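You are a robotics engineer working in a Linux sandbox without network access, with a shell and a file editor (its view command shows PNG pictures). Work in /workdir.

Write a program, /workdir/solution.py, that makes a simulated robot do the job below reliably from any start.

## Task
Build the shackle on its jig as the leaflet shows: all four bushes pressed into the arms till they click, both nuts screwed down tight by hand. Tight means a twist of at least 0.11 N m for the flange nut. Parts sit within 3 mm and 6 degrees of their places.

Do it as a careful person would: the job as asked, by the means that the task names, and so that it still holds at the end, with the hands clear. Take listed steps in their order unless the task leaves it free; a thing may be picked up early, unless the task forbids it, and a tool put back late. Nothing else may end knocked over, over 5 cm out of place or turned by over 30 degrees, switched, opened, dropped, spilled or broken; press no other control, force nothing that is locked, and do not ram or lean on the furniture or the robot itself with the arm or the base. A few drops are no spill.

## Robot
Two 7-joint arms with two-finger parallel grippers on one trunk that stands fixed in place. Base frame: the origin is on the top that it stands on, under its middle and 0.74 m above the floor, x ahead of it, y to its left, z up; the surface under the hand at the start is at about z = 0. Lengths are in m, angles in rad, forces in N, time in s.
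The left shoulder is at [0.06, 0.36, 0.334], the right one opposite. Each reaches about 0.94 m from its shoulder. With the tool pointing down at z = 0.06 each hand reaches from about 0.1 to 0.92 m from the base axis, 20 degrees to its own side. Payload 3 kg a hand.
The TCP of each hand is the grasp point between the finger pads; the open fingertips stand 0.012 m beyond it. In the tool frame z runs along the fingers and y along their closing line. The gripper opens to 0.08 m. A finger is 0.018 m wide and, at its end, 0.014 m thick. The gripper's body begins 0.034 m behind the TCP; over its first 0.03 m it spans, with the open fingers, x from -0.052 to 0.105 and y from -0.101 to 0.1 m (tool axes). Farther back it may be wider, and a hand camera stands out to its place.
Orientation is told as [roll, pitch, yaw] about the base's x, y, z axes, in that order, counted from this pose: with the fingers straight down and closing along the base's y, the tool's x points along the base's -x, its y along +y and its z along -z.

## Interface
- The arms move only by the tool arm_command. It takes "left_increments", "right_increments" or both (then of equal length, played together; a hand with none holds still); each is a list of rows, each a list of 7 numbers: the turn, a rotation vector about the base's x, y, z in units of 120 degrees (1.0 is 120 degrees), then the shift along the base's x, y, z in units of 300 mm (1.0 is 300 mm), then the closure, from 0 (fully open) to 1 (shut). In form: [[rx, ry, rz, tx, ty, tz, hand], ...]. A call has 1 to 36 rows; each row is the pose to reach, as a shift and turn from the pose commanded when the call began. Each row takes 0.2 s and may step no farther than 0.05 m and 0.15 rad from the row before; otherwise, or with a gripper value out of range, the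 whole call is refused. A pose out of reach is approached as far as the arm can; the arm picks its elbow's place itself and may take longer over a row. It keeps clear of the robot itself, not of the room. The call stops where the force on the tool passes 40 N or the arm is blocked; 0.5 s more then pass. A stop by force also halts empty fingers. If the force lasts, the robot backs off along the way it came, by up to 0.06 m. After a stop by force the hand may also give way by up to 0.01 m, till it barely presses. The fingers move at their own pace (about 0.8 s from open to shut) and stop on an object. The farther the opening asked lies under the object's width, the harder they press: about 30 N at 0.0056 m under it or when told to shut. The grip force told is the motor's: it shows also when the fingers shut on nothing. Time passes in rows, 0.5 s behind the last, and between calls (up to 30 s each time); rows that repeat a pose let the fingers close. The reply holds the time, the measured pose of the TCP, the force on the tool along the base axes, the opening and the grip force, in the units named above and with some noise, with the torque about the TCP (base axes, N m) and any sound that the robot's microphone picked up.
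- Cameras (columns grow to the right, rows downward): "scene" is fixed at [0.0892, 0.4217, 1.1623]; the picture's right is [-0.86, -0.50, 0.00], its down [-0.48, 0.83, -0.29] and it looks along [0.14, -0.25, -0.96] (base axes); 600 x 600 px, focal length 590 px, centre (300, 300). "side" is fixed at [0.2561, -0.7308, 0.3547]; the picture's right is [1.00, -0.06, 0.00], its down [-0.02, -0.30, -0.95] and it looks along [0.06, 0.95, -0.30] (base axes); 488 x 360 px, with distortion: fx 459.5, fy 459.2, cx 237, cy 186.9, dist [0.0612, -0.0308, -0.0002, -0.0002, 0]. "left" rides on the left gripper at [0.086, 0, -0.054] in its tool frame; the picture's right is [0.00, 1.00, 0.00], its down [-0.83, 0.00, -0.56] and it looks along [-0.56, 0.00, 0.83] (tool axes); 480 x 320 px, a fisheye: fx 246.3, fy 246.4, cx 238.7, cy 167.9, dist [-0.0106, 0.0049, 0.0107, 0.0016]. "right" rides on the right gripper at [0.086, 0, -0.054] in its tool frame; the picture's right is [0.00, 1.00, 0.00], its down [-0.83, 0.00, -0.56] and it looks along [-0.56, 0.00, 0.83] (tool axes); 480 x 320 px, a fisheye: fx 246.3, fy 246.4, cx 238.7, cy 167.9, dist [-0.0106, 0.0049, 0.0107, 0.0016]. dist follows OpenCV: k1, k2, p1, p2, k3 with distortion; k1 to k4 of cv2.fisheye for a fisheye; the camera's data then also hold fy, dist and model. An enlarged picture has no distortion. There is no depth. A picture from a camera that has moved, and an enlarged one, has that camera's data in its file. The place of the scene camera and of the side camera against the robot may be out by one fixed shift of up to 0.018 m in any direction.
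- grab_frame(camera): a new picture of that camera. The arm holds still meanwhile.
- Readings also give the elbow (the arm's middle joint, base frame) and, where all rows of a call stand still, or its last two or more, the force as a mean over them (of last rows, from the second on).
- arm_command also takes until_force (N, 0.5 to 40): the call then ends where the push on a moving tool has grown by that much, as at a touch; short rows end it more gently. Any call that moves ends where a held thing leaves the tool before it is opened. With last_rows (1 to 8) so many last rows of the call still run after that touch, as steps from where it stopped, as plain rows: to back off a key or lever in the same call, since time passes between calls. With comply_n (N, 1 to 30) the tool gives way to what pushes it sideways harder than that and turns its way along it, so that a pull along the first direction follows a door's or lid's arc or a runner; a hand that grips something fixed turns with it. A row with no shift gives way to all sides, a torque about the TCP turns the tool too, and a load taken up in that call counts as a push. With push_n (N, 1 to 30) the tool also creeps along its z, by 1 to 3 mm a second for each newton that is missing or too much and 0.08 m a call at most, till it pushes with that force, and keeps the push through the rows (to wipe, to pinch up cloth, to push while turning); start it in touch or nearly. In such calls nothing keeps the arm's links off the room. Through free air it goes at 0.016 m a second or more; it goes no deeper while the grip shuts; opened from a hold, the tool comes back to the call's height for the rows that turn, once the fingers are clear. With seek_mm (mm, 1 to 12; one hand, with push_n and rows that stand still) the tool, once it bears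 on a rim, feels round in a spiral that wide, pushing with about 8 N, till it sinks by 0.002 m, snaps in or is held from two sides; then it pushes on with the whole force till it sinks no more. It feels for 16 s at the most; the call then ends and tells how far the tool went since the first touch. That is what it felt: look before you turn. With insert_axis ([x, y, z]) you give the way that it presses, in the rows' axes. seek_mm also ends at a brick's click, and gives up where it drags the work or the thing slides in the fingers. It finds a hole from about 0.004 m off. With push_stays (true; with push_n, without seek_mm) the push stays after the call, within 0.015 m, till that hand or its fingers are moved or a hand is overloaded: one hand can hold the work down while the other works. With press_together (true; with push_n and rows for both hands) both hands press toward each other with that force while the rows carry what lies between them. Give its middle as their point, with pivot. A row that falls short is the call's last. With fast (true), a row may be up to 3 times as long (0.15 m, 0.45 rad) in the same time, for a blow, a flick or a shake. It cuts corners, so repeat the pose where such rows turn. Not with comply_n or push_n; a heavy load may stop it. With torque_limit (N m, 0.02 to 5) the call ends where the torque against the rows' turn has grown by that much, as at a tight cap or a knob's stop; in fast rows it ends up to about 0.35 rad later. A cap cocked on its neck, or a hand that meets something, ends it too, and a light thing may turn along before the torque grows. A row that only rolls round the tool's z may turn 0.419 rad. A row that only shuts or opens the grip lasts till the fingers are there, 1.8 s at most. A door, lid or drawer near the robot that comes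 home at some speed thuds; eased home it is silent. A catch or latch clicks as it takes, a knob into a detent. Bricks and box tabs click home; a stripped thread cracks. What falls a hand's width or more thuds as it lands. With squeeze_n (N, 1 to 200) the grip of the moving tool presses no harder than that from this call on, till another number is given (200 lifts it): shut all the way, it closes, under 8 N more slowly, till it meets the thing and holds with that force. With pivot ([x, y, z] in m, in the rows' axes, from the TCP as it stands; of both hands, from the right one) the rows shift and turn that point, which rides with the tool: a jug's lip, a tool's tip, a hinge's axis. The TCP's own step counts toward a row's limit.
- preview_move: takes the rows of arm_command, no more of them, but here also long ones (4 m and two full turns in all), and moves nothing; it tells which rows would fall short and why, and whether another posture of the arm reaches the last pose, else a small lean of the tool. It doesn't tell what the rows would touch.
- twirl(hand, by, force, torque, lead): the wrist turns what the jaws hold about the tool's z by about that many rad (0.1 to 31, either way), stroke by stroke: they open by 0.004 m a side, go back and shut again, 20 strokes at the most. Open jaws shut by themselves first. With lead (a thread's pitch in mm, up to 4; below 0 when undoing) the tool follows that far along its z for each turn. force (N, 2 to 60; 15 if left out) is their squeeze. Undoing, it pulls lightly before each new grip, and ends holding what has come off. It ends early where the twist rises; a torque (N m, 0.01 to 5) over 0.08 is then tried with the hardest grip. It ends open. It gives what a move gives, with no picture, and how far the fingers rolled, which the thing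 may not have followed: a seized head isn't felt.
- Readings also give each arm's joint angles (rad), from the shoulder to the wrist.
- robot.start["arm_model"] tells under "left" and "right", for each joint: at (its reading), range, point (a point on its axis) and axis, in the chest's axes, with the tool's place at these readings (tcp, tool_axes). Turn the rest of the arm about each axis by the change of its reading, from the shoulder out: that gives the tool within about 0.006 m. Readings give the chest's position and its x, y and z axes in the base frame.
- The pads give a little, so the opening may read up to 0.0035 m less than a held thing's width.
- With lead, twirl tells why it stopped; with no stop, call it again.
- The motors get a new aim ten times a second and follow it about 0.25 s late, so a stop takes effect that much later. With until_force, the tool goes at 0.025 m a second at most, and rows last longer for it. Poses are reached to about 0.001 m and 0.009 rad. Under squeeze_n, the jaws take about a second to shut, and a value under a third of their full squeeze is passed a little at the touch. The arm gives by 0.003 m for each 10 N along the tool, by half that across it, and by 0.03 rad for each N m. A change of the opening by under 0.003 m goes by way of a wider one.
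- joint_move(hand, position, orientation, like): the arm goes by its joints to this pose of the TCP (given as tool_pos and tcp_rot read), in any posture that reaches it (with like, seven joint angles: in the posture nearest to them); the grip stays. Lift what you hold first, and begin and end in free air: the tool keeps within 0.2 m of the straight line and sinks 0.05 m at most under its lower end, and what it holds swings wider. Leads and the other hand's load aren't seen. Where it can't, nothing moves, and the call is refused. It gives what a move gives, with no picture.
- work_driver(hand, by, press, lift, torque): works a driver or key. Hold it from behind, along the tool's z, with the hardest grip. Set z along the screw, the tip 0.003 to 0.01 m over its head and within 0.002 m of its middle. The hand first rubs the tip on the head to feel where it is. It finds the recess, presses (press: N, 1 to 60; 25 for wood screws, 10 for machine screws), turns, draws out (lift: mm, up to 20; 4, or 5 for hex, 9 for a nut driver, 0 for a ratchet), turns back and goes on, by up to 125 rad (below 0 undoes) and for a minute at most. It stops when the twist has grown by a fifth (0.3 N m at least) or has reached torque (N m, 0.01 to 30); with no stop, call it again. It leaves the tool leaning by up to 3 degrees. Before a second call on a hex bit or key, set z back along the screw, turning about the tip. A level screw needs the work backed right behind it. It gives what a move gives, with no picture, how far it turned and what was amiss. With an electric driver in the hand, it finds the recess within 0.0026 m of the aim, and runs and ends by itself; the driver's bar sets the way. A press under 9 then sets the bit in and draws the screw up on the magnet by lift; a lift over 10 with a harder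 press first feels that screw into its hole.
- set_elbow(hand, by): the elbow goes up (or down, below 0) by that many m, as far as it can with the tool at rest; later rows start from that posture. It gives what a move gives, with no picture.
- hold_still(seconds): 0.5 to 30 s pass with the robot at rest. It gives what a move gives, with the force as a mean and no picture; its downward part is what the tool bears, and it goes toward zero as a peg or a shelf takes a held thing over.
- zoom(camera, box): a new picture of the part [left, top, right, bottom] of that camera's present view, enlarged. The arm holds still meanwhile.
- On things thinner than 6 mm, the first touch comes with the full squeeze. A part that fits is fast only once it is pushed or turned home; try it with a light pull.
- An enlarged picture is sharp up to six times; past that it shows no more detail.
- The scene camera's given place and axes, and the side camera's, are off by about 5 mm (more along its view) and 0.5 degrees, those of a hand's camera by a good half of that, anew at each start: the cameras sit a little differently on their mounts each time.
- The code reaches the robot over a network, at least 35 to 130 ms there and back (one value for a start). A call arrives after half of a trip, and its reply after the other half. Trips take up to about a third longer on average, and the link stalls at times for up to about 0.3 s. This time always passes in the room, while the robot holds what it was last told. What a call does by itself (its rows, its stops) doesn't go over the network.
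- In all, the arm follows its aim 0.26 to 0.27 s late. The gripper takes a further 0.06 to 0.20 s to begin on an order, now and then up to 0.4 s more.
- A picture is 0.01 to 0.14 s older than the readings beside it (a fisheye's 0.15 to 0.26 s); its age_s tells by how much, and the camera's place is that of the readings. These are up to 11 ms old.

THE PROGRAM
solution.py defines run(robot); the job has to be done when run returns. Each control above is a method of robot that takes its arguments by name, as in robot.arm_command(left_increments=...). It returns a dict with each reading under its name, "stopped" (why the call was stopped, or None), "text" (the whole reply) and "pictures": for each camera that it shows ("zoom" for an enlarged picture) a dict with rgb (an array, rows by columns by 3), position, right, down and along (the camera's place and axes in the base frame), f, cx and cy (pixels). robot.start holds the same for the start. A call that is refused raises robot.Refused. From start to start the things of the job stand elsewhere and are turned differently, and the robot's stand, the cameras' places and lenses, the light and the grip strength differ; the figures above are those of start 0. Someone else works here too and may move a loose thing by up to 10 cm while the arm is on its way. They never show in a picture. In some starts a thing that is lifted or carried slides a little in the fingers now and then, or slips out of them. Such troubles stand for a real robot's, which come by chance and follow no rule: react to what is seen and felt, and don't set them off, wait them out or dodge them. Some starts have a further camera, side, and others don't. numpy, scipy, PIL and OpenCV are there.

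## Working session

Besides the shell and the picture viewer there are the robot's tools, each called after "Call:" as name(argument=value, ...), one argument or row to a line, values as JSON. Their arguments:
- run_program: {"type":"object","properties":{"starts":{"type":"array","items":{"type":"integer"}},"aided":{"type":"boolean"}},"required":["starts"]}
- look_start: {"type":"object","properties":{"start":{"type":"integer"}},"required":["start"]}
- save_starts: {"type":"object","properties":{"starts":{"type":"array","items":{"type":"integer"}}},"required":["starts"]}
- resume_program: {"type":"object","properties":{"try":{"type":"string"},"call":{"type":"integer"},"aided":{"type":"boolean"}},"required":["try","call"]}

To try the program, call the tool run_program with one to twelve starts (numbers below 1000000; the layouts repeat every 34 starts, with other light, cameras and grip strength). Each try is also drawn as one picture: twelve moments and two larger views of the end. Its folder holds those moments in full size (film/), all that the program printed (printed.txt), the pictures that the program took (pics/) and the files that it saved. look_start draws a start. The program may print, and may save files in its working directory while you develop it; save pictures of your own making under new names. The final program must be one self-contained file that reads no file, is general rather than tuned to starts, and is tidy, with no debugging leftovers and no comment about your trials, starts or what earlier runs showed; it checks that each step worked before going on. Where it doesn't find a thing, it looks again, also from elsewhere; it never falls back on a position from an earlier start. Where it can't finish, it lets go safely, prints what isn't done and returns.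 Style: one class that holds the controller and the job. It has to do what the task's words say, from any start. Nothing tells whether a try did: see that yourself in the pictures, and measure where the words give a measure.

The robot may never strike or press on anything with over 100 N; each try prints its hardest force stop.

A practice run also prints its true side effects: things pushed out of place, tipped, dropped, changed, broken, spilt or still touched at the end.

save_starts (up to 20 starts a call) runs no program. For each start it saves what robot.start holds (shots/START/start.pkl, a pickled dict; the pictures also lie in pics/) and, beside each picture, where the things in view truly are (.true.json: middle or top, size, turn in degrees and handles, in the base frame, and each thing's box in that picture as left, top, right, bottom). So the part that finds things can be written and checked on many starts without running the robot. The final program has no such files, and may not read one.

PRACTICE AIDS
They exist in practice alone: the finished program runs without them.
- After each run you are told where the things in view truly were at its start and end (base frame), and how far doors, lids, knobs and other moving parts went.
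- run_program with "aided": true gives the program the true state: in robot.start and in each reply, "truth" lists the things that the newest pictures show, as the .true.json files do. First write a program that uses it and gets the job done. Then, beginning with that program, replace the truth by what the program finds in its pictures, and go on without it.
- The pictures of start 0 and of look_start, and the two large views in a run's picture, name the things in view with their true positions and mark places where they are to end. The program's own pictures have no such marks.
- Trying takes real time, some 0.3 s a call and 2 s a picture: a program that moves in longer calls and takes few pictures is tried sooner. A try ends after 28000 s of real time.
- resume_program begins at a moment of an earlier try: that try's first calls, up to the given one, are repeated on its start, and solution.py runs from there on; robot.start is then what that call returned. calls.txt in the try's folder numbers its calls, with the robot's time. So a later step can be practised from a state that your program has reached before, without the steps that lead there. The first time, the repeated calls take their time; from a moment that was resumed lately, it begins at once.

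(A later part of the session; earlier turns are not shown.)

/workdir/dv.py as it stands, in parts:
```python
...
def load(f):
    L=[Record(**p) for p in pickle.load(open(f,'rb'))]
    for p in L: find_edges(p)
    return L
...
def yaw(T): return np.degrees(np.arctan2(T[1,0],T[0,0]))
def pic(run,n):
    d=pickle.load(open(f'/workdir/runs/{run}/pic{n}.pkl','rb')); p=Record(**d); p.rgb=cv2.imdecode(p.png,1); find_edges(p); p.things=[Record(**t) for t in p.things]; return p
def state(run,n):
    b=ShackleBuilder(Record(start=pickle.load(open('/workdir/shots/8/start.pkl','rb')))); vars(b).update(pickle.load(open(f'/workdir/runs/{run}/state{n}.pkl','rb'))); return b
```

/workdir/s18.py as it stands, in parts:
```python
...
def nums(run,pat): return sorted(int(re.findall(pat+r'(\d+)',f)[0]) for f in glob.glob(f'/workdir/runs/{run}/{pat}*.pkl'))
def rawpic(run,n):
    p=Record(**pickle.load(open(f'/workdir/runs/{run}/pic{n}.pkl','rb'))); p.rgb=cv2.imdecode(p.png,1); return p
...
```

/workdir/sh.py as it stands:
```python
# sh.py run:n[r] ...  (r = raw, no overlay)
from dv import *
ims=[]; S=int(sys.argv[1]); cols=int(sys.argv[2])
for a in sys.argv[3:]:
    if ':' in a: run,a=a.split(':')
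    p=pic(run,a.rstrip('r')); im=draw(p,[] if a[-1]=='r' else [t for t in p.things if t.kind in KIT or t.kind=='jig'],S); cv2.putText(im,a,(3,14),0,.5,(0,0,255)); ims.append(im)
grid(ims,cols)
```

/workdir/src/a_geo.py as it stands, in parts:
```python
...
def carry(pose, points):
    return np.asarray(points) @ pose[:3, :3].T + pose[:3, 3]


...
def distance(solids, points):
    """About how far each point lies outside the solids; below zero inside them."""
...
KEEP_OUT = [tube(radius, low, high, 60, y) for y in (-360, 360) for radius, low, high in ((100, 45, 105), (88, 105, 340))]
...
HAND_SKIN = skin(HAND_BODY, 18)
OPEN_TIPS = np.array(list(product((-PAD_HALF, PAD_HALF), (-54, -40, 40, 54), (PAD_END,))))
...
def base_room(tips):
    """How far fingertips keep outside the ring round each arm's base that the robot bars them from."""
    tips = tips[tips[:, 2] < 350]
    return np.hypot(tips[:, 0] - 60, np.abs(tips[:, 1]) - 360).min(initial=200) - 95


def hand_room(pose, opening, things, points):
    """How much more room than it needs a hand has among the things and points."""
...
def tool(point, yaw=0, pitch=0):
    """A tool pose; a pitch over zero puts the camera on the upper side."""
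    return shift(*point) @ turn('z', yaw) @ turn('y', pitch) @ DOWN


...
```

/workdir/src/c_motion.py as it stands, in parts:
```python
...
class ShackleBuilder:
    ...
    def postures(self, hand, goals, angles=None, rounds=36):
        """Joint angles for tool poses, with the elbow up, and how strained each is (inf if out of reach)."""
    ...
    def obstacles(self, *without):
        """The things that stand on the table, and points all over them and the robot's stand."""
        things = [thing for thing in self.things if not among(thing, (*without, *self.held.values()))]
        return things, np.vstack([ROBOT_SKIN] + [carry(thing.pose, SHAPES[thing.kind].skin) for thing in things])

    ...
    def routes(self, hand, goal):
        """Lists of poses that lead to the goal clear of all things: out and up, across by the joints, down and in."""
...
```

View /workdir/v/a.png

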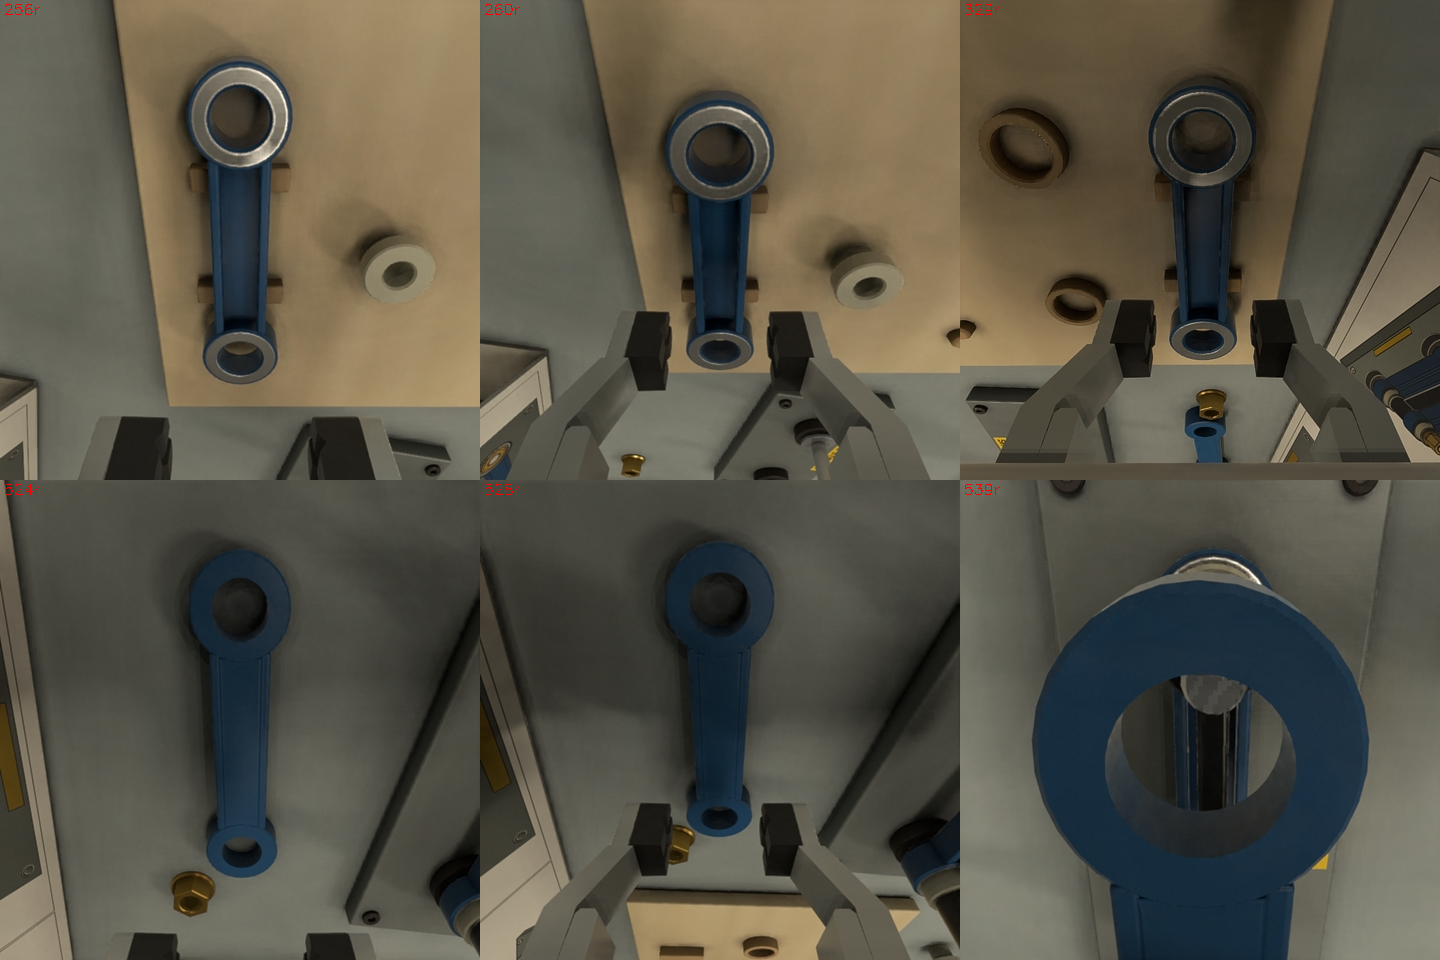

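```bash
cd /workdir && grep -n "spacer" runs/039_start135/log.txt | cut -c1-110 | head -30; grep -n "inspect spacer" runs/039_start106/log.txt runs/039_start130/log.txt | cut -c1-140; ls start0/pics
```

```text
92:#411 t640 c0.2 inspect spacer [ 159.94 -159.7     0.8 ] lean1.0 yaw76.7 d[-0.64  0.01  0.04] clear0.48
94:#416 t646 c0.2 inspect spacer [ 159.91 -159.92    0.32] lean0.7 yaw76.6 d[-0.02 -0.13 -0.48] clear0.40
96:#422 t654 c0.0 take spacer True 7.9
97:#425 DROP step 5 spacer [-10.87 -15.28   5.08]
98:#427 TROUBLE step 5 the spacer has slipped out of the fingers
113:#480 t738 c0.1 inspect spacer [ 250.71 -120.02   26.26] lean90.8 yaw104.0 d[-0.81  0.85  0.71] clear0.30
128:#540 t841 c0.2 inspect spacer [ 250.59 -119.34   27.06] lean90.1 yaw103.2 d[-0.55  1.77  0.68] clear0.35
133:#597 t949 c0.3 inspect spacer [ 240.85 -114.8     8.33] lean6.1 yaw99.7 d[-0.64  0.71  0.09] clear0.36
135:#601 t956 c0.2 inspect spacer [ 240.99 -115.43    7.9 ] lean5.7 yaw99.6 d[ 0.17 -0.68 -0.42] clear0.38
137:#608 t980 c0.3 inspect spacer [ 241.25 -115.86    7.33] lean6.4 yaw99.6 d[ 0.15 -0.34 -0.59] clear0.33
139:#615 t1004 c0.3 inspect spacer [ 241.3  -115.87    7.32] lean6.4 yaw99.6 d[ 0.04 -0.01 -0.01] clear0.35
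141:#621 t1013 c0.0 take spacer True 8.1
runs/039_start106/log.txt:60:#250 t394 c0.1 inspect spacer [335.37 -81.26   8.34] lean11.6 yaw165.9 d[-0.11 -0.41  0.66] clear0.45
runs/039_start106/log.txt:62:#254 t398 c0.2 inspect spacer [335.49 -81.28   8.49] lean11.8 yaw165.9 d[0.11 0.01 0.15] clear0.41
runs/039_start106/log.txt:70:#313 t494 c0.2 inspect spacer [399.07  95.58  19.17] lean91.1 yaw-11.9 d[-1.51  0.84 -0.15] clear0.33
runs/039_start106/log.txt:72:#317 t498 c0.2 inspect spacer [399.42  95.32  19.3 ] lean90.2 yaw-11.8 d[ 0.38 -0.28  0.31] clear0.20
runs/039_start106/log.txt:77:#374 t586 c0.1 inspect spacer [400.36  94.92  19.22] lean89.9 yaw-11.9 d[-0.27  0.5  -0.16] clear0.37
runs/039_start106/log.txt:79:#378 t589 c0.2 inspect spacer [400.55  94.93  18.93] lean90.1 yaw-11.8 d[ 0.21  0.01 -0.33] clear0.29
runs/039_start106/log.txt:86:#399 t617 c0.2 inspect spacer [ 470.86 -409.38   19.37] lean91.1 yaw-11.9 d[-1.43 -0.14  0.26] clear0.28
runs/039_start106/log.txt:88:#403 t621 c0.2 inspect spacer [ 471.18 -409.44   19.78] lean91.0 yaw-11.9 d[ 0.32 -0.06  0.42] clear0.22
runs/039_start106/log.txt:93:#456 t684 c0.1 inspect spacer [ 465.7  -430.29   13.15] lean87.7 yaw168.0 d[-0.48  0.49  0.32] clear0.38
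runs/039_start106/log.txt:95:#461 t688 c0.1 inspect spacer [ 466.11 -430.34   13.46] lean87.9 yaw167.9 d[ 0.44 -0.06  0.27] clear0.28
runs/039_start130/log.txt:75:#358 t560 c0.2 inspect spacer [457.97  22.29   0.39] lean0.3 yaw80.4 d[-0.24  0.16  0.15] clear0.45
runs/039_start130/log.txt:77:#362 t564 c0.2 inspect spacer [457.94  22.27   0.68] lean0.6 yaw80.4 d[-0.01 -0.06  0.28] clear0.39
000_left.json
000_left.png
000_right.json
000_right.png
000_scene.json
000_scene.png
000_side.json
000_side.png
```

```bash
cd /workdir && python sh.py 400 4 039_start135:411r 416r 597r 615r 626r 039_start106:313r 317r 456r 039_start125:562r 039_start130:358r 362r 039_start135:480r
```

```text
(no output)
```

View /workdir/v/a.png

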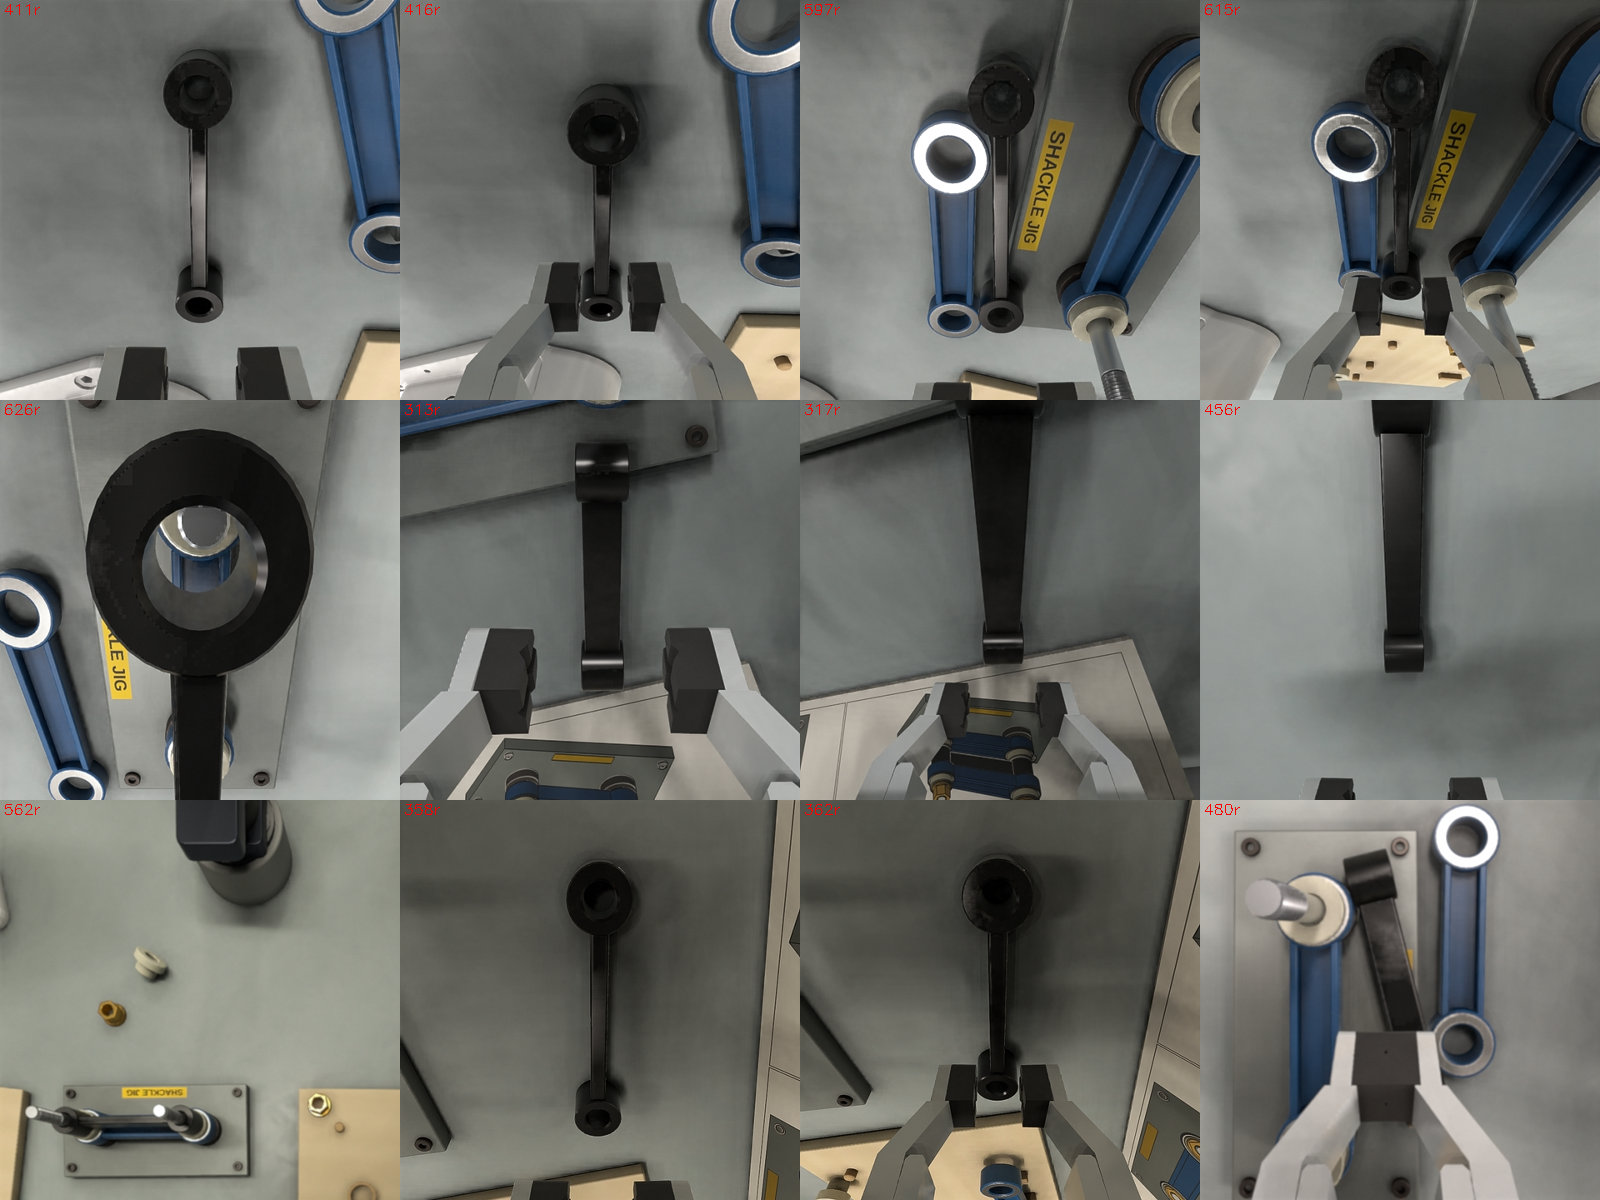

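```bash
cd /workdir; awk '/DROP step 7/{f=1} f' runs/039_start108/log.txt | cut -c1-170 | head -48; grep -B12 "DROP step 7" runs/039_start108/log.txt | cut -c1-150
```

```text
(no output)
```

```bash
cd /workdir && awk '/DROP step 5/{f=1} f' runs/039_start114/log.txt | cut -c1-170 | head -40; awk '$1>=338 && $1<=415' runs/039_start114/texts.txt | grep -v "preview\|hold_still" | cut -c1-200 | head -30
```

```text
#290 DROP step 5 spacer [-26.02 -49.66   8.71]
#292 TROUBLE step 5 the spacer has slipped out of the fingers
#339 t515 c37.0 find_loose_parts ji0:0.72 le63:0.30 sp0:0.41 bo0:0.52 ar0:0.39 bu0:0.46 bu0:0.49 bo0:0.46 bo0:0.46 ar0:0.55 nu0:0.75 nu0:0.66 bu0:0.55 bu0:0.55 sp90:0.50
checkpoint 339
#339 plan_pick failed
#339 plan_pick failed
#339 plan_pick failed
#339 plan_pick failed
#339 t515 c0.8 plan_pick right w22.0 tilt35 rel90 cost3.34
#339 t515 c0.8 plan_pick left w22.0 tilt15 rel90 cost3.61
#339 t515 c48.6 plan_slide left [ 282.15 -314.43   48.68] lean0.0 yaw-150.0 open0 pushedFalse way [-24.15  -6.47]
#347 t564 c0.2 inspect spacer [ 240.45 -277.05   17.43] lean89.2 yaw127.0 d[ 0.01  0.   -0.05] clear0.32
  #349 touch2 [-115.31   18.74   44.3 ] miss [-0.75 -0.87  4.62]
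#399 t617 c12.6 find_loose_parts ji0:0.72 le63:0.30 sp0:0.41 bo0:0.52 ar0:0.39 bu0:0.46 bu0:0.49 bo0:0.46 bo0:0.46 ar0:0.59 nu0:0.75 nu0:0.59 bu0:0.58 bu0:0.53 sp82:0.48
#399 t617 c67.2 slide 
#399 plan_pick failed
#399 plan_pick failed
#399 plan_pick failed
#399 plan_pick failed
#399 plan_pick failed
#399 plan_pick failed
#399 plan_pick failed
#399 plan_pick failed
#399 plan_pick failed
#399 plan_pick failed
#399 plan_pick failed
#399 t617 c60.3 plan_slide left [ 264.78 -316.37   47.72] lean0.0 yaw-165.0 open0 pushedFalse way [-43.47  11.65]
#410 t666 c0.2 inspect spacer [ 237.05 -266.04   15.75] lean81.3 yaw102.0 d[0.59 0.7  0.18] clear0.30
  #412 touch2 [-116.98   35.65   46.6 ] miss [-0.28 -0.63  7.88]
#462 t728 c14.6 find_loose_parts ji0:0.72 le63:0.30 sp0:0.41 bo0:0.52 ar0:0.39 bu0:0.46 bu0:0.49 bo0:0.46 bo0:0.46 ar0:0.58 nu0:0.80 nu0:0.61 bu0:0.60 bu0:0.57 sp89:0.50
#462 t728 c83.9 slide 
#462 plan_pick failed
#462 plan_pick failed
#462 t728 c1.0 plan_pick left w22.0 tilt1 rel90 cost1.71
#462 plan_pick failed
#462 plan_pick failed
#462 plan_pick failed
#462 t728 c0.3 plan_pick left w22.0 tilt1 rel90 cost2.41
#462 t728 c0.4 plan_pick left w22.0 tilt1 rel90 cost2.33
#462 plan_pick failed
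341 arm_command {'right_increments': 17} 549.6 right [ 141.8 -818.2  398.4] [0.0, -0.3, 0.6] 0.0145 
343 arm_command {'left_increments': 26} 556.7 left [411.4 -62.9 231.6] [-0.9, -0.1, -0.7] 0.0001 
344 arm_command {'left_increments': 12} 561.5 left [ 283.1 -313.7  107.5] [-0.3, 0.0, -0.9] 0.0001 
345 arm_command {'left_increments': 2} 562.5 left [ 282.3 -314.6  108.5] [-0.4, -0.6, 0.5] 0.0001 
348 arm_command {'left_increments': 4} 565.2 left [ 282.4 -314.9   56.9] [0.0, -0.4, 0.1] 0.0001 
349 arm_command {'left_increments': 16, 'until_force': 2} 568.6 left [ 281.4 -315.3   44.3] [-0.3, -1.1, 0.9] 0.0001 stopped in row 15 (left hand): the force on the tool changed by as much as was aske
350 arm_command {'left_increments': 17, 'push_n': 3.5} 572.6 left [ 257.2 -321.6   43.2] [0.8, -0.8, 2.8] 0.0001 
351 arm_command {'left_increments': 6} 575.1 left [ 256.9 -321.9  101.2] [-0.7, 0.9, -0.5] 0.0001 
353 arm_command {'left_increments': 27} 581.5 left [420.2 149.9 366.4] [1.2, 0.3, -0.2] 0.0001 
360 arm_command {'left_increments': 12} 586.5 left [419.1 350.4 367.4] [0.2, 0.4, 0.3] 0.0001 
367 arm_command {'left_increments': 10} 591.2 left [420.1 551.  369.8] [0.1, -0.6, 0.3] 0.0001 
368 arm_command {'left_increments': 2} 592.2 left [421.6 549.4 365.3] [0.2, 0.0, -0.2] 0.0001 
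369 arm_command {'left_increments': 2} 593.2 left [421.6 549.5 365.5] [0.3, 0.4, 0.0] 0.0001 
376 arm_command {'left_increments': 16} 599.1 left [141.6 819.4 399.3] [0.3, -0.6, 0.1] 0.0001 
378 arm_command {'right_increments': 25} 605.2 right [ 420.  -149.2  367.4] [-0.7, -0.1, 0.6] 0.0145 
385 arm_command {'right_increments': 10} 609.8 right [ 421.2 -349.7  364.6] [0.9, 0.6, -0.3] 0.0145 
386 arm_command {'right_increments': 2} 610.8 right [ 420.8 -351.1  367.1] [-0.4, -0.3, 0.6] 0.0145 
393 arm_command {'right_increments': 9} 615.3 right [ 419.7 -551.5  370.2] [-0.4, 0.6, 0.3] 0.0145 
394 arm_command {'right_increments': 2} 616.3 right [ 421.2 -550.3  365.9] [0.1, -0.3, 0.2] 0.0145 
401 arm_command {'right_increments': 15} 651.5 right [ 142.4 -820.4  400.2] [0.0, 0.0, 0.9] 0.0145 
406 arm_command {'left_increments': 29} 660.3 left [425.8 -20.9 217.7] [0.4, 0.8, -0.6] 0.0001 
407 arm_command {'left_increments': 13} 663.5 left [ 266.1 -313.3  109.5] [-0.7, 0.2, -0.1] 0.0001 
408 arm_command {'left_increments': 2} 664.8 left [ 264.8 -316.6  107.2] [0.0, 0.0, 0.3] 0.0001 
411 arm_command {'left_increments': 4} 667.5 left [ 264.4 -318.6   58.2] [0.4, 0.4, -0.7] 0.0001 
412 arm_command {'left_increments': 17, 'until_force': 2} 670.6 left [ 264.5 -317.    46.6] [-0.7, 0.4, 1.7] 0.0001 stopped in row 12 (left hand): the force on the tool changed by as much as was asked
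413 arm_command {'left_increments': 30, 'push_n': 3.5} 677.6 left [ 224.9 -305.8   37.1] [0.3, 0.6, 2.9] 0.0001 left hand out of reach, approached as far as the arm can: row 28 (row 28: the arm would 
414 arm_command {'left_increments': 6} 678.4 left [ 224.9 -305.8   37.1] [1.0, 0.3, 3.0] 0.0001 left hand out of reach, approached as far as the arm can: row 1 (row 1: the arm would meet the other arm
```

```bash
cd /workdir && python - <<'E'
from s18 import *
run='039_start114'; last=None
for n in nums(run,'pic'):
    if not 285<n<800: continue
    d=pickle.load(open(f'/workdir/runs/{run}/pic{n}.pkl','rb'))
    cur=[(t['name'][-4:],t['centre'],t['tilt']) for t in d['truth'] or [] if t['name'] in('shackle arm','twin spacer') and abs(t['centre'][1]+.2)<.12]
    if cur!=last and len(cur)>1: print(n,cur); last=cur
E
awk '$1>=413 && $1<=420' runs/039_start114/texts.txt | cut -c1-420; python sh.py 400 4 039_start114:326 347 410 419 | head; grep -n "DROP\|TROUBLE" runs/039_start108/log.txt | cut -c1-120
```

```text
296 [(' arm', [0.301, -0.199, 0.031], 0), ('acer', [0.249, -0.27, 0.017], 90)]
355 [(' arm', [0.301, -0.199, 0.031], 0), ('acer', [0.248, -0.264, 0.017], 98)]
419 [(' arm', [0.37, -0.204, 0.018], 104), ('acer', [0.231, -0.259, 0.012], 90)]
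593 [(' arm', [0.37, -0.204, 0.018], 104), ('acer', [0.169, -0.187, 0.012], 90)]
678 [(' arm', [0.37, -0.204, 0.018], 104), ('acer', [0.3, -0.2, 0.142], 180)]
762 [(' arm', [0.37, -0.204, 0.018], 104), ('acer', [0.301, -0.198, 0.031], 180)]
413 arm_command {'left_increments': 30, 'push_n': 3.5} 677.6 left [ 224.9 -305.8   37.1] [0.3, 0.6, 2.9] 0.0001 left hand out of reach, approached as far as the arm can: row 28 (row 28: the arm would meet the robot's body; short by 0.001 m and 0.0 rad)
414 arm_command {'left_increments': 6} 678.4 left [ 224.9 -305.8   37.1] [1.0, 0.3, 3.0] 0.0001 left hand out of reach, approached as far as the arm can: row 1 (row 1: the arm would meet the other arm; short by 0.01 m and 0.0 rad)
415 preview_move ok
416 arm_command {'left_increments': 36} 688.3 left [390.   99.1 386.3] [-0.8, 0.2, -0.2] 0.0001 
417 arm_command {'left_increments': 1} 689.1 left [390.8  99.4 386.2] [-0.9, -0.3, -0.2] 0.0001 
418 hold_still {'seconds': 0.5} 690.1 right [ 142.4 -820.3  400.2] [0.5, 0.1, -0.5] 0.0145 
10:#107 DROP step 0 bolt [-19.52  37.87  24.97]
11:#109 TROUBLE step 0 the bolt has slipped out of the fingers
77:#334 TROUBLE step 4 the bush has slipped out of the fingers
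121:#502 TROUBLE step 7 the bush is not on its bolt
144:#594 TROUBLE step 7 the bush does not go on
160:#627 TROUBLE step 7 the bush does not go on
176:#659 TROUBLE step 7 the bush does not go on
192:#691 TROUBLE step 7 the bush does not go on
208:#724 TROUBLE step 7 the bush does not go on
224:#756 TROUBLE step 7 the bush does not go on
240:#788 TROUBLE step 7 the bush does not go on
256:#820 TROUBLE step 7 the bush does not go on
272:#852 TROUBLE step 7 the bush does not go onTraceback (most recent call last):
  File "/workdir/sh.py", line 6, in <module>
    p=pic(run,a.rstrip('r')); im=draw(p,[] if a[-1]=='r' else [t for t in p.things if t.kind in KIT or t.kind=='jig'],S); cv2.putText(im,a,(3,14),0,.5,(0,0,255)); ims.append(im)
  File "/workdir/dv.py", line 22, in pic
    d=pickle.load(open(f'/workdir/runs/{run}/pic{n}.pkl','rb')); p=Record(**d); p.rgb=cv2.imdecode(p.png,1); find_edges(p); p.things=[Record(**t) for t in p.things]; return p
                  ~~~~^^^^^^^^^^^^^^^^^^^^^^^^^^^^^^^^^^^^^^^^
FileNotFoundError: [Errno 2] No such file or directory: '/workdir/runs/039_start114/pic326.pkl'
```

```bash
cd /workdir && cat > s26.py <<'E'
from s18 import *
run='039_start114'; b=state(run,339)
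p=pic(run,410); 
for t in b.things:
    if t.kind=='spacer': t.pose=[x for x in p.things if x.kind=='spacer'][0].pose
T=p.tool.copy(); T[:3,3]=(224.9,-305.8,37.1); b.aim['left']=T
b.now=dict(b.now); b.now['left_joint angles']=b.postures('left',[T])[0][0]; b.now['left_gripper_width']=0; b.opening['left']=0
b.now['right_tool_pos']=[.1424,-.82,.4]
things,points=b.obstacles()
print(T,hand_room(T,0,things,points), distance(KEEP_OUT,carry(T,HAND_SKIN)).min(), base_room(carry(T,OPEN_TIPS)))
q=pic(run,419)
r=next(b.routes('left',q.tool))
last=T
for P in r:
    print(P[:3,3],round(yaw(P)),[round(hand_room(x,0,things,points)) for x in np.linspace(last,P,8)]); last=P
E
python s26.py; sed -n 108,146p runs/039_start108/log.txt | cut -c1-170
```

```text
[[   0.97    0.26   -0.    224.9 ]
 [   0.26   -0.97   -0.   -305.8 ]
 [  -0.      0.     -1.     37.1 ]
 [   0.      0.      0.      1.  ]] 5.855942 21.31920567809655 72.07585501676388
[ 224.9 -305.8   37.1] 15 [6, 6, 6, 6, 6, 6, 6, 6]
[ 364.9 -305.8   67.1] 15 [6, -23, -5, -7, -12, -11, -1, 14]
[ 381.14 -266.56  103.  ] 33 [14, 16, 21, 23, 25, 26, 26, 26]
[ 394.28 -225.52  138.55] 51 [26, 26, 26, 26, 26, 26, 26, 26]
[ 404.18 -183.17  173.61] 68 [26, 26, 26, 26, 26, 26, 26, 26]
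[ 410.78 -139.99  208.05] 85 [26, 26, 26, 26, 26, 26, 26, 26]
[414.12 -96.43 241.75] 102 [26, 26, 26, 26, 26, 26, 26, 26]
[414.28 -52.97 274.6 ] 118 [26, 26, 26, 26, 26, 26, 26, 26]
[411.41 -10.01 306.5 ] 134 [26, 26, 26, 26, 26, 26, 26, 26]
[405.72  32.06 337.35] 150 [26, 26, 26, 26, 26, 26, 26, 26]
[397.47  72.9  367.06] 167 [26, 26, 26, 26, 26, 26, 26, 26]
[390.7  99.3 386.2] 180 [26, 26, 26, 26, 26, 26, 26, 26]
[390.7  99.3 386.2] 180 [26, 26, 26, 26, 26, 26, 26, 26]
[390.7  99.3 386.2] 180 [26, 26, 26, 26, 26, 26, 26, 26]
  #460 touch4 [ 0.36  0.18 68.64] miss [-0.22  0.33 12.65]
#460 t791 c0.1 put_on 
checkpoint 462
#462 t794 c18.2 plan_pick right w20 tilt0 rel180 cost1.38
#469 t833 c0.3 inspect bush [199.87 153.49  20.  ] lean180.0 yaw180.0 d[0.53 0.46 0.  ] clear0.59
#469 t833 c10.0 plan_pick right w20 tilt0 rel180 cost0.53
#473 t847 c0.2 inspect bush [199.79 153.5   20.01] lean180.0 yaw180.0 d[-0.07  0.01  0.01] clear0.59
#473 t847 c9.6 plan_pick right w20 tilt0 rel180 cost0.53
#477 t862 c0.0 take bush True 19.1
#485 t883 c0.4 check_grip [-0.19  0.   -0.08] [-0.  1.  0.] clear0.51
#488 t888 c0.0 take bush True 28.2
#491 t893 c1.8 hand_over 
#502 t921 c0.7 press []
#502 TROUBLE step 7 the bush is not on its bolt
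#546 t962 c3.9 find_loose_parts ji0:0.64 le63:0.54 sp0:0.52 bo0:0.49 ar0:0.39 bu0:0.48 bo0:0.46 bo0:0.45 sp0:0.27 ar0:0.39 bu0:0.51 nu0:0.66 nu0:0.60 bu180:0.53 bu0:0.40
checkpoint 546
#546 t962 c1.0 plan_pick left w30 tilt0 rel0 cost1.09
#552 t981 c0.2 inspect bush [ 485.13 -115.2     0.  ] lean0.0 yaw0.0 d[1.3  0.63 0.  ] clear0.31
#552 t981 c0.6 plan_pick left w30 tilt0 rel0 cost0.25
#556 t985 c0.2 inspect bush [ 485.01 -115.16    0.01] lean0.0 yaw0.0 d[-0.12  0.03  0.  ] clear0.24
#556 t985 c0.7 plan_pick left w30 tilt0 rel0 cost0.24
#560 t991 c0.0 take bush True 29.1
#568 t1008 c1.9 check_grip [-0.22 -0.19 -0.14] [ 0.   0.2 -0. ] clear0.06
  #571 touch7 [-56.03  -0.18 103.25] miss [ 0.17 -0.93  6.64]
  #573 touch7 [-55.73  -0.18 103.35] miss [ 0.17 -0.63  6.74]
  #575 touch7 [-55.63  -1.48 103.35] miss [ 0.57 -0.53  6.74]
  #577 touch7 [-54.93   0.52 103.35] miss [ 0.2  -0.36  6.74]
  #579 touch7 [-56.53  -0.78 103.25] miss [ 0.49 -0.58  6.64]
  #581 touch7 [-55.13  -0.48 103.25] miss [ 0.19 -0.89  6.64]
  #583 touch7 [-56.53   0.62 103.35] miss [ 0.1  -0.9   6.74]
  #585 touch7 [-55.93  -1.98 103.45] miss [ 0.17 -0.83  6.84]
  #587 touch7 [-55.23   1.42 103.35] miss [ 0.03 -1.19  6.74]
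  #589 touch7 [-57.53  -0.98 103.35] miss [ 0.41 -0.72  6.74]
  #591 touch7 [-54.03  -0.68 103.65] miss [ 0.11 -0.65  7.04]
  #593 touch7 [-56.23   0.92 103.25] miss [ 0.53 -0.08  6.64]
#594 t1049 c0.2 put_on 
#594 TROUBLE step 7 the bush does not go on
checkpoint 594
#601 t1058 c2.2 check_grip [ 0.42 -0.22 -0.  ] [ 0.  -0.3 -0. ] clear0.06
```

```bash
cd /workdir && python sh.py 400 4 039_start108:552 556 568 601 552r 556r 568r 601r; python - <<'E'
from s18 import *
print([t for t in rawpic('039_start108',556).truth if 'bush' in t['name']])
E
awk '$1>=491 && $1<=502' runs/039_start108/texts.txt | cut -c1-260
```

```text
[{'name': 'flanged bush', 'centre': [0.3, -0.155, 0.036], 'size': [0.03, 0.029, 0.02], 'yaw': 173.0, 'tilt': 0, 'foot_top_z': [0.026, 0.046]}, {'name': 'flanged bush', 'centre': [0.49, -0.114, 0.012], 'size': [0.03, 0.029, 0.02], 'yaw': -58.0, 'tilt': 66, 'foot_top_z': [-0.01, 0.035]}, {'name': 'flanged bush', 'centre': [0.301, -0.045, 0.036], 'size': [0.03, 0.029, 0.02], 'yaw': -32.0, 'tilt': 0, 'foot_top_z': [0.026, 0.046]}, {'name': 'flanged bush', 'centre': [0.23, -0.587, 0.01], 'size': [0.03, 0.029, 0.02], 'yaw': 96.0, 'tilt': 180, 'foot_top_z': [0.0, 0.02]}]
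491 arm_command {'left_increments': 2} 892.7 left [449.8  83.2 198.7] [-0.5, -0.9, -0.3] 0.0282 
492 preview_move ok
493 arm_command {'right_increments': 31} 900.2 right [ 139.9 -819.6  400.5] [0.3, 0.2, 0.2] 0.0297 
494 preview_move ok
495 arm_command {'left_increments': 27} 906.4 left [ 299.9 -155.   176.7] [-0.1, 0.2, 1.1] 0.0 heard: thud ; stopped in row 25 (left hand): the held thing left the tool; the commanded pose is now the measured one
496 arm_command {'left_increments': 2} 907.6 left [ 300.1 -155.   176.9] [-0.8, -0.3, -0.1] 0.0113 
497 arm_command {'left_increments': 5} 909.2 left [ 300.1 -155.2  226.9] [0.0, 0.9, 0.8] 0.0113 
498 preview_move ok
499 arm_command {'left_increments': 7} 912.0 left [ 300.7 -155.   194. ] [-0.4, -1.0, 0.2] 0.0149 
500 arm_command {'left_increments': 15, 'until_force': 5} 915.6 left [ 300.5 -154.3  120.7] [0.1, 0.4, 0.9] 0.0149 
501 arm_command {'left_increments': 19, 'until_force': 8} 920.1 left [ 300.4 -155.5   98. ] [0.4, -0.1, -0.4] 0.0149 
502 arm_command {'left_increments': 3} 921.3 left [ 300.  -154.7  193.2] [-0.2, -0.2, 0.6] 0.0149 
```

View /workdir/v/a.png

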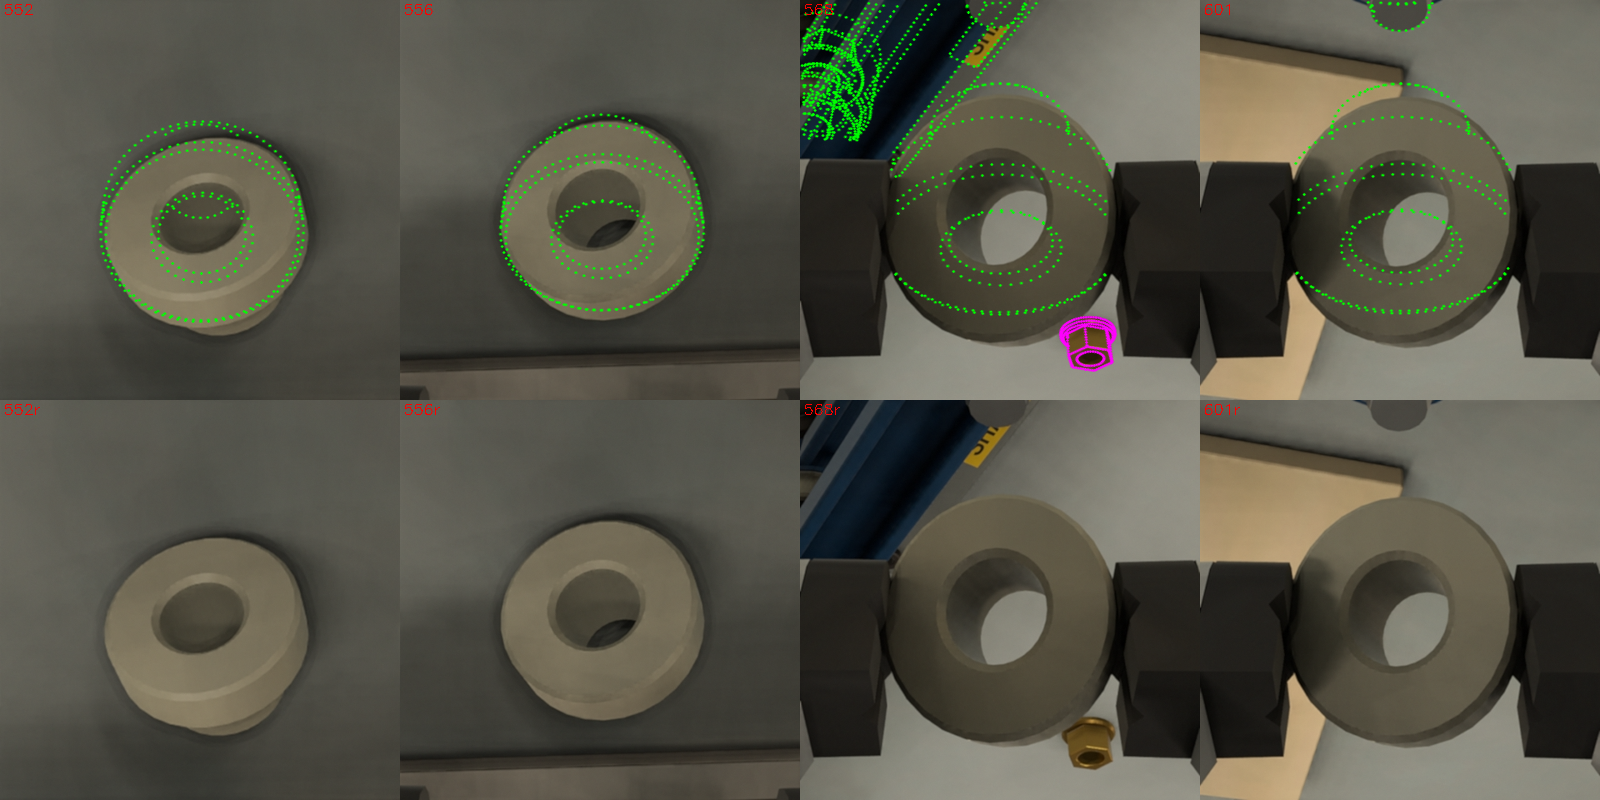

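```bash
cd /workdir && awk '/DROP step/{f=1} f' runs/039_start111/log.txt | grep -v "plan_pick\|checkpoint" | cut -c1-140 | awk '/touch7/{n++; if(n%9!=1) next} 1' | head -52; echo; grep -v "plan_pick\|checkpoint" runs/039_start110/log.txt | cut -c1-140 | awk '/touch7/{n++; if(n%9!=1) next} 1' | sed -n 3,48p
```

```text
#134 DROP step 0 bolt [-0.    0.   18.17]
#140 t230 c0.0 take bolt False 22.1
#141 t232 c0.0 retake True
#141 TROUBLE step 0 the bolt has slipped out of the fingers
#186 t274 c27.6 find_loose_parts ji0:0.46 le63:0.53 sp0:0.48 bo0:0.46 sp1:0.63 ar0:0.59 ar0:0.53 nu0:0.76 bu0:0.64 bu0:0.63 bu0:0.62 nu0:0.5
#190 t309 c0.2 inspect bolt [487.91 404.83   0.  ] lean0.0 yaw13.3 d[ 0.18 -0.14  0.  ] clear0.43
#194 t314 c0.2 inspect bolt [487.96 404.94   0.01] lean0.0 yaw13.3 d[0.06 0.1  0.  ] clear0.37
#198 t319 c0.0 take bolt True 11.5
#206 t336 c0.9 check_grip [-0.14  0.    0.33] [-0.  -0.1  0. ] clear0.48
  #207 touch7 [-55.42  -0.27  40.48] miss [ 0.21 -0.42 17.58]
#208 t339 c0.1 put_on 
#208 TROUBLE step 0 the bolt does not go on
#212 t347 c0.4 check_grip [ 0.02 -0.16 -0.16] [ 0.  -0.1  0. ] clear0.46
  #214 touch3 [  49.37 -170.17   -0.37] miss [ 0.18 -0.36  5.63]
#216 t354 c1.1 put_down [470.3 150.4]
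#258 t385 c23.0 find_loose_parts ji0:0.46 le63:0.53 sp0:0.48 bo0:0.46 sp0:0.68 ar0:0.59 ar0:0.58 nu0:0.64 nu0:0.62 bu0:0.62 bu0:0.60 bu0:0.5
#263 t420 c0.2 inspect bolt [470.08 149.41   0.01] lean0.0 yaw14.1 d[0.42 0.19 0.01] clear0.40
#267 t425 c0.2 inspect bolt [469.94 149.38   0.02] lean0.0 yaw13.9 d[-0.16 -0.02  0.01] clear0.39
#271 t431 c0.0 take bolt True 11.6
#278 t442 c0.6 check_grip [-0.11 -0.13  0.24] [ -0.1   0.4 -15. ] clear0.44
#282 t448 c0.6 check_grip [ 0.19 -0.08  0.02] [-0.1 -0.1  0. ] clear0.43
#284 t451 c0.0 put_on 
#284 TROUBLE step 0 the bolt does not go on
#288 t459 c0.3 check_grip [ 0.07 -0.    0.33] [-0.   0.3 -0. ] clear0.49
  #290 touch3 [  49.49 -169.55   -0.26] miss [-0.1  -0.57  5.74]
#292 t466 c1.0 put_down [471.2 149.5]
#337 t506 c29.7 find_loose_parts ji0:0.46 le63:0.53 sp0:0.48 bo0:0.46 sp0:0.65 ar0:0.62 ar0:0.58 nu0:0.71 bu0:0.65 nu0:0.61 bu0:0.61 bu0:0.6
#344 t553 c0.1 inspect bolt [469.83 149.55   0.  ] lean0.0 yaw13.5 d[0.23 0.07 0.  ] clear0.41
#348 t558 c0.1 inspect bolt [469.82 149.53   0.  ] lean0.0 yaw13.6 d[-0.01 -0.02 -0.  ] clear0.39
#352 t564 c0.0 take bolt True 11.6
#357 t573 c0.8 check_grip [ 0.   -0.13  0.02] [ 0.  -0.1 30. ] clear0.44
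#361 t578 c1.0 check_grip [ 0.19 -0.    0.04] [ 0.  -0.2 -0. ] clear0.42
#363 t581 c0.1 put_on 
#363 TROUBLE step 0 the bolt does not go on
#367 t587 c0.4 check_grip [ 0.2   0.03 -0.01] [-0.  -0.1 -0. ] clear0.49
  #369 touch3 [  49.56 -170.61   -0.14] miss [ 0.3  -0.32  5.86]
#371 t593 c1.2 put_down [471.  150.1]
#415 t632 c31.5 find_loose_parts ji0:0.46 le63:0.53 sp0:0.48 bo0:0.46 sp1:0.60 ar0:0.58 ar0:0.55 nu0:0.76 bu0:0.65 bu0:0.62 bu0:0.61 nu0:0.6
#421 t674 c0.2 inspect bolt [470.24 149.1    0.01] lean0.0 yaw13.7 d[ 0.27 -0.34  0.01] clear0.43
#425 t679 c0.2 inspect bolt [470.21 149.18   0.  ] lean0.0 yaw13.8 d[-0.02  0.07 -0.  ] clear0.37
#429 t684 c0.0 take bolt True 11.3
#434 t692 c0.7 check_grip [-0.25 -0.01  0.25] [-0.   0.3 12. ] clear0.45
#438 t701 c0.8 check_grip [-0.11 -0.06  0.24] [0.  0.1 0. ] clear0.47
#440 t704 c0.1 put_on 
#440 TROUBLE step 0 the bolt does not go on
#444 t712 c0.4 check_grip [ 0.37 -0.03 -0.06] [ 0.  -0.5  0. ] clear0.43
  #446 touch3 [  49.99 -169.98   -0.53] miss [-0.31 -0.04  5.48]
#448 t719 c1.0 put_down [469.7 149.8]
#490 t751 c34.3 find_loose_parts ji0:0.46 le63:0.53 sp0:0.48 bo0:0.46 sp0:0.67 ar0:0.60 ar0:0.58 nu0:0.65 bu0:0.61 nu0:0.60 bu0:0.59 bu0:0.5
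#496 t791 c0.2 inspect bolt [296.05  50.37  29.52] lean97.4 yaw108.9 d[-0.    0.62 -0.23] clear0.45
#500 t800 c0.2 inspect bolt [296.17  50.43  29.15] lean97.2 yaw98.8 d[ 0.1   0.02 -0.22] clear0.47
#504 t809 c0.0 take bolt True 11.5

#104 t167 c0.2 inspect bolt [156.04 123.03   0.01] lean0.0 yaw-2.5 d[ 0.16 -0.09  0.01] clear0.43
#108 t172 c0.2 inspect bolt [156.03 122.98   0.01] lean0.1 yaw-2.7 d[-0.02 -0.04  0.  ] clear0.39
#112 t178 c0.0 take bolt True 11.1
#115 DROP step 0 bolt [ 6.56 48.83 21.66]
#117 TROUBLE step 0 the bolt has slipped out of the fingers
#168 t246 c10.0 find_loose_parts ji0:0.66 le63:0.51 sp0:0.45 bo0:0.45 sp1:0.58 ar0:0.56 ar0:0.56 nu0:0.64 nu0:0.63 bu0:0.60 bu0:0.58 bu0:0.5
#175 t274 c0.2 inspect bolt [306.28 192.86  12.  ] lean0.0 yaw18.1 d[0.21 0.02 0.  ] clear0.36
#179 t279 c0.2 inspect bolt [306.32 192.81  12.02] lean0.0 yaw18.6 d[ 0.04 -0.04  0.02] clear0.34
#183 t285 c0.0 take bolt True 11.4
#188 t290 c0.8 check_grip [ 0.06 -0.03  0.03] [ 0.  -0.1 -0. ] clear0.45
  #193 touch4 [-54.42  -0.05  12.07] miss [ 0.05  0.58 12.07]
#193 t298 c0.1 put_on 
#198 t303 c0.2 inspect bolt [300.35 145.07  12.01] lean0.0 yaw30.0 d[0.36 0.1  0.01] clear0.38
#206 t324 c0.1 inspect bolt [192.26 238.16   0.01] lean0.0 yaw32.5 d[0.7  0.29 0.01] clear0.36
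#211 t330 c0.2 inspect bolt [192.19 238.11   0.02] lean0.0 yaw32.5 d[-0.08 -0.02  0.01] clear0.31
#217 t338 c0.0 take bolt True 11.1
#220 DROP step 1 bolt [52.92 17.27  8.42]
#222 TROUBLE step 1 the bolt has slipped out of the fingers
#273 t403 c23.1 find_loose_parts ji0:0.66 le63:0.51 sp0:0.45 bo0:0.45 bo0:0.45 ar0:0.61 ar0:0.58 sp0:0.58 nu0:0.64 nu0:0.59 bu0:0.56 bu0:0.5
#278 t436 c0.1 inspect bolt [427.4  284.21  15.34] lean95.8 yaw-167.8 d[-0.1   0.04 -0.06] clear0.39
#283 t444 c0.1 inspect bolt [427.57 284.18  14.7 ] lean95.6 yaw-170.3 d[ 0.18  0.01 -0.49] clear0.39
#287 t450 c0.2 inspect bolt [427.62 284.2   14.67] lean95.5 yaw-174.1 d[0.05 0.   0.04] clear0.39
#293 t460 c0.0 take bolt True 10.6
#304 t483 c0.6 check_grip [0.06 0.1  0.04] [-0. -0. -0.] clear0.29
#307 t488 c0.0 take bolt True 10.8
#310 t493 c1.5 hand_over 
#315 TROUBLE step 1 the bolt has slipped out of the fingers
#364 t560 c29.9 find_loose_parts ji0:0.66 le63:0.51 sp0:0.45 bo0:0.45 bo0:0.45 ar0:0.59 ar0:0.57 sp0:0.55 nu0:0.62 bu0:0.59 bu0:0.58 nu0:0.5
#371 t605 c0.1 inspect bolt [337.68 179.27  27.43] lean95.6 yaw101.9 d[ 0.01 -0.1  -0.19] clear0.37
#376 t617 c0.1 inspect bolt [337.53 179.33  26.46] lean95.1 yaw107.7 d[-0.05  0.01 -0.56] clear0.35
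  #379 touch6 [-92.18 -32.99  29.9 ] miss [ 1.49 -2.96  1.91]
  #381 touch6 [-91.38 -32.49  30.1 ] miss [ 0.99 -2.16  2.11]
  #383 touch6 [-92.08 -31.39  30.1 ] miss [-0.11 -2.86  2.11]
#383 t632 c0.0 take bolt False 21.8
#384 TROUBLE step 1 the fingers did not get the bolt
#432 t677 c28.7 find_loose_parts ji0:0.66 le63:0.51 sp0:0.45 bo0:0.45 bo0:0.45 sp1:0.59 ar0:0.56 ar0:0.55 nu0:0.64 nu0:0.63 bu0:0.63 bu0:0.5
#440 t728 c0.1 inspect bolt [337.07 179.42  26.59] lean95.8 yaw73.1 d[-0.02 -0.03  0.24] clear0.41
#444 t742 c0.2 inspect bolt [337.43 179.16  26.76] lean96.2 yaw74.1 d[ 0.23 -0.21 -0.11] clear0.42
  #447 touch6 [-86.88 -31.5   30.  ] miss [ 0.06 -0.28  0.91]
#450 t760 c0.0 take bolt True 11.0
#458 t778 c2.4 check_grip [-0.25  0.36 -0.1 ] [-0.  -0.6  0. ] clear0.06
  #461 touch7 [55.08  0.27 20.46] miss [-0.27  0.08  7.56]
  #479 touch7 [55.63  0.52 20.51] miss [-0.18  0.75  7.56]
  #497 touch7 [55.98  1.76 20.69] miss [-0.34 -0.08  7.79]
#504 t841 c0.5 put_on 
#504 TROUBLE step 1 the bolt does not go on
```

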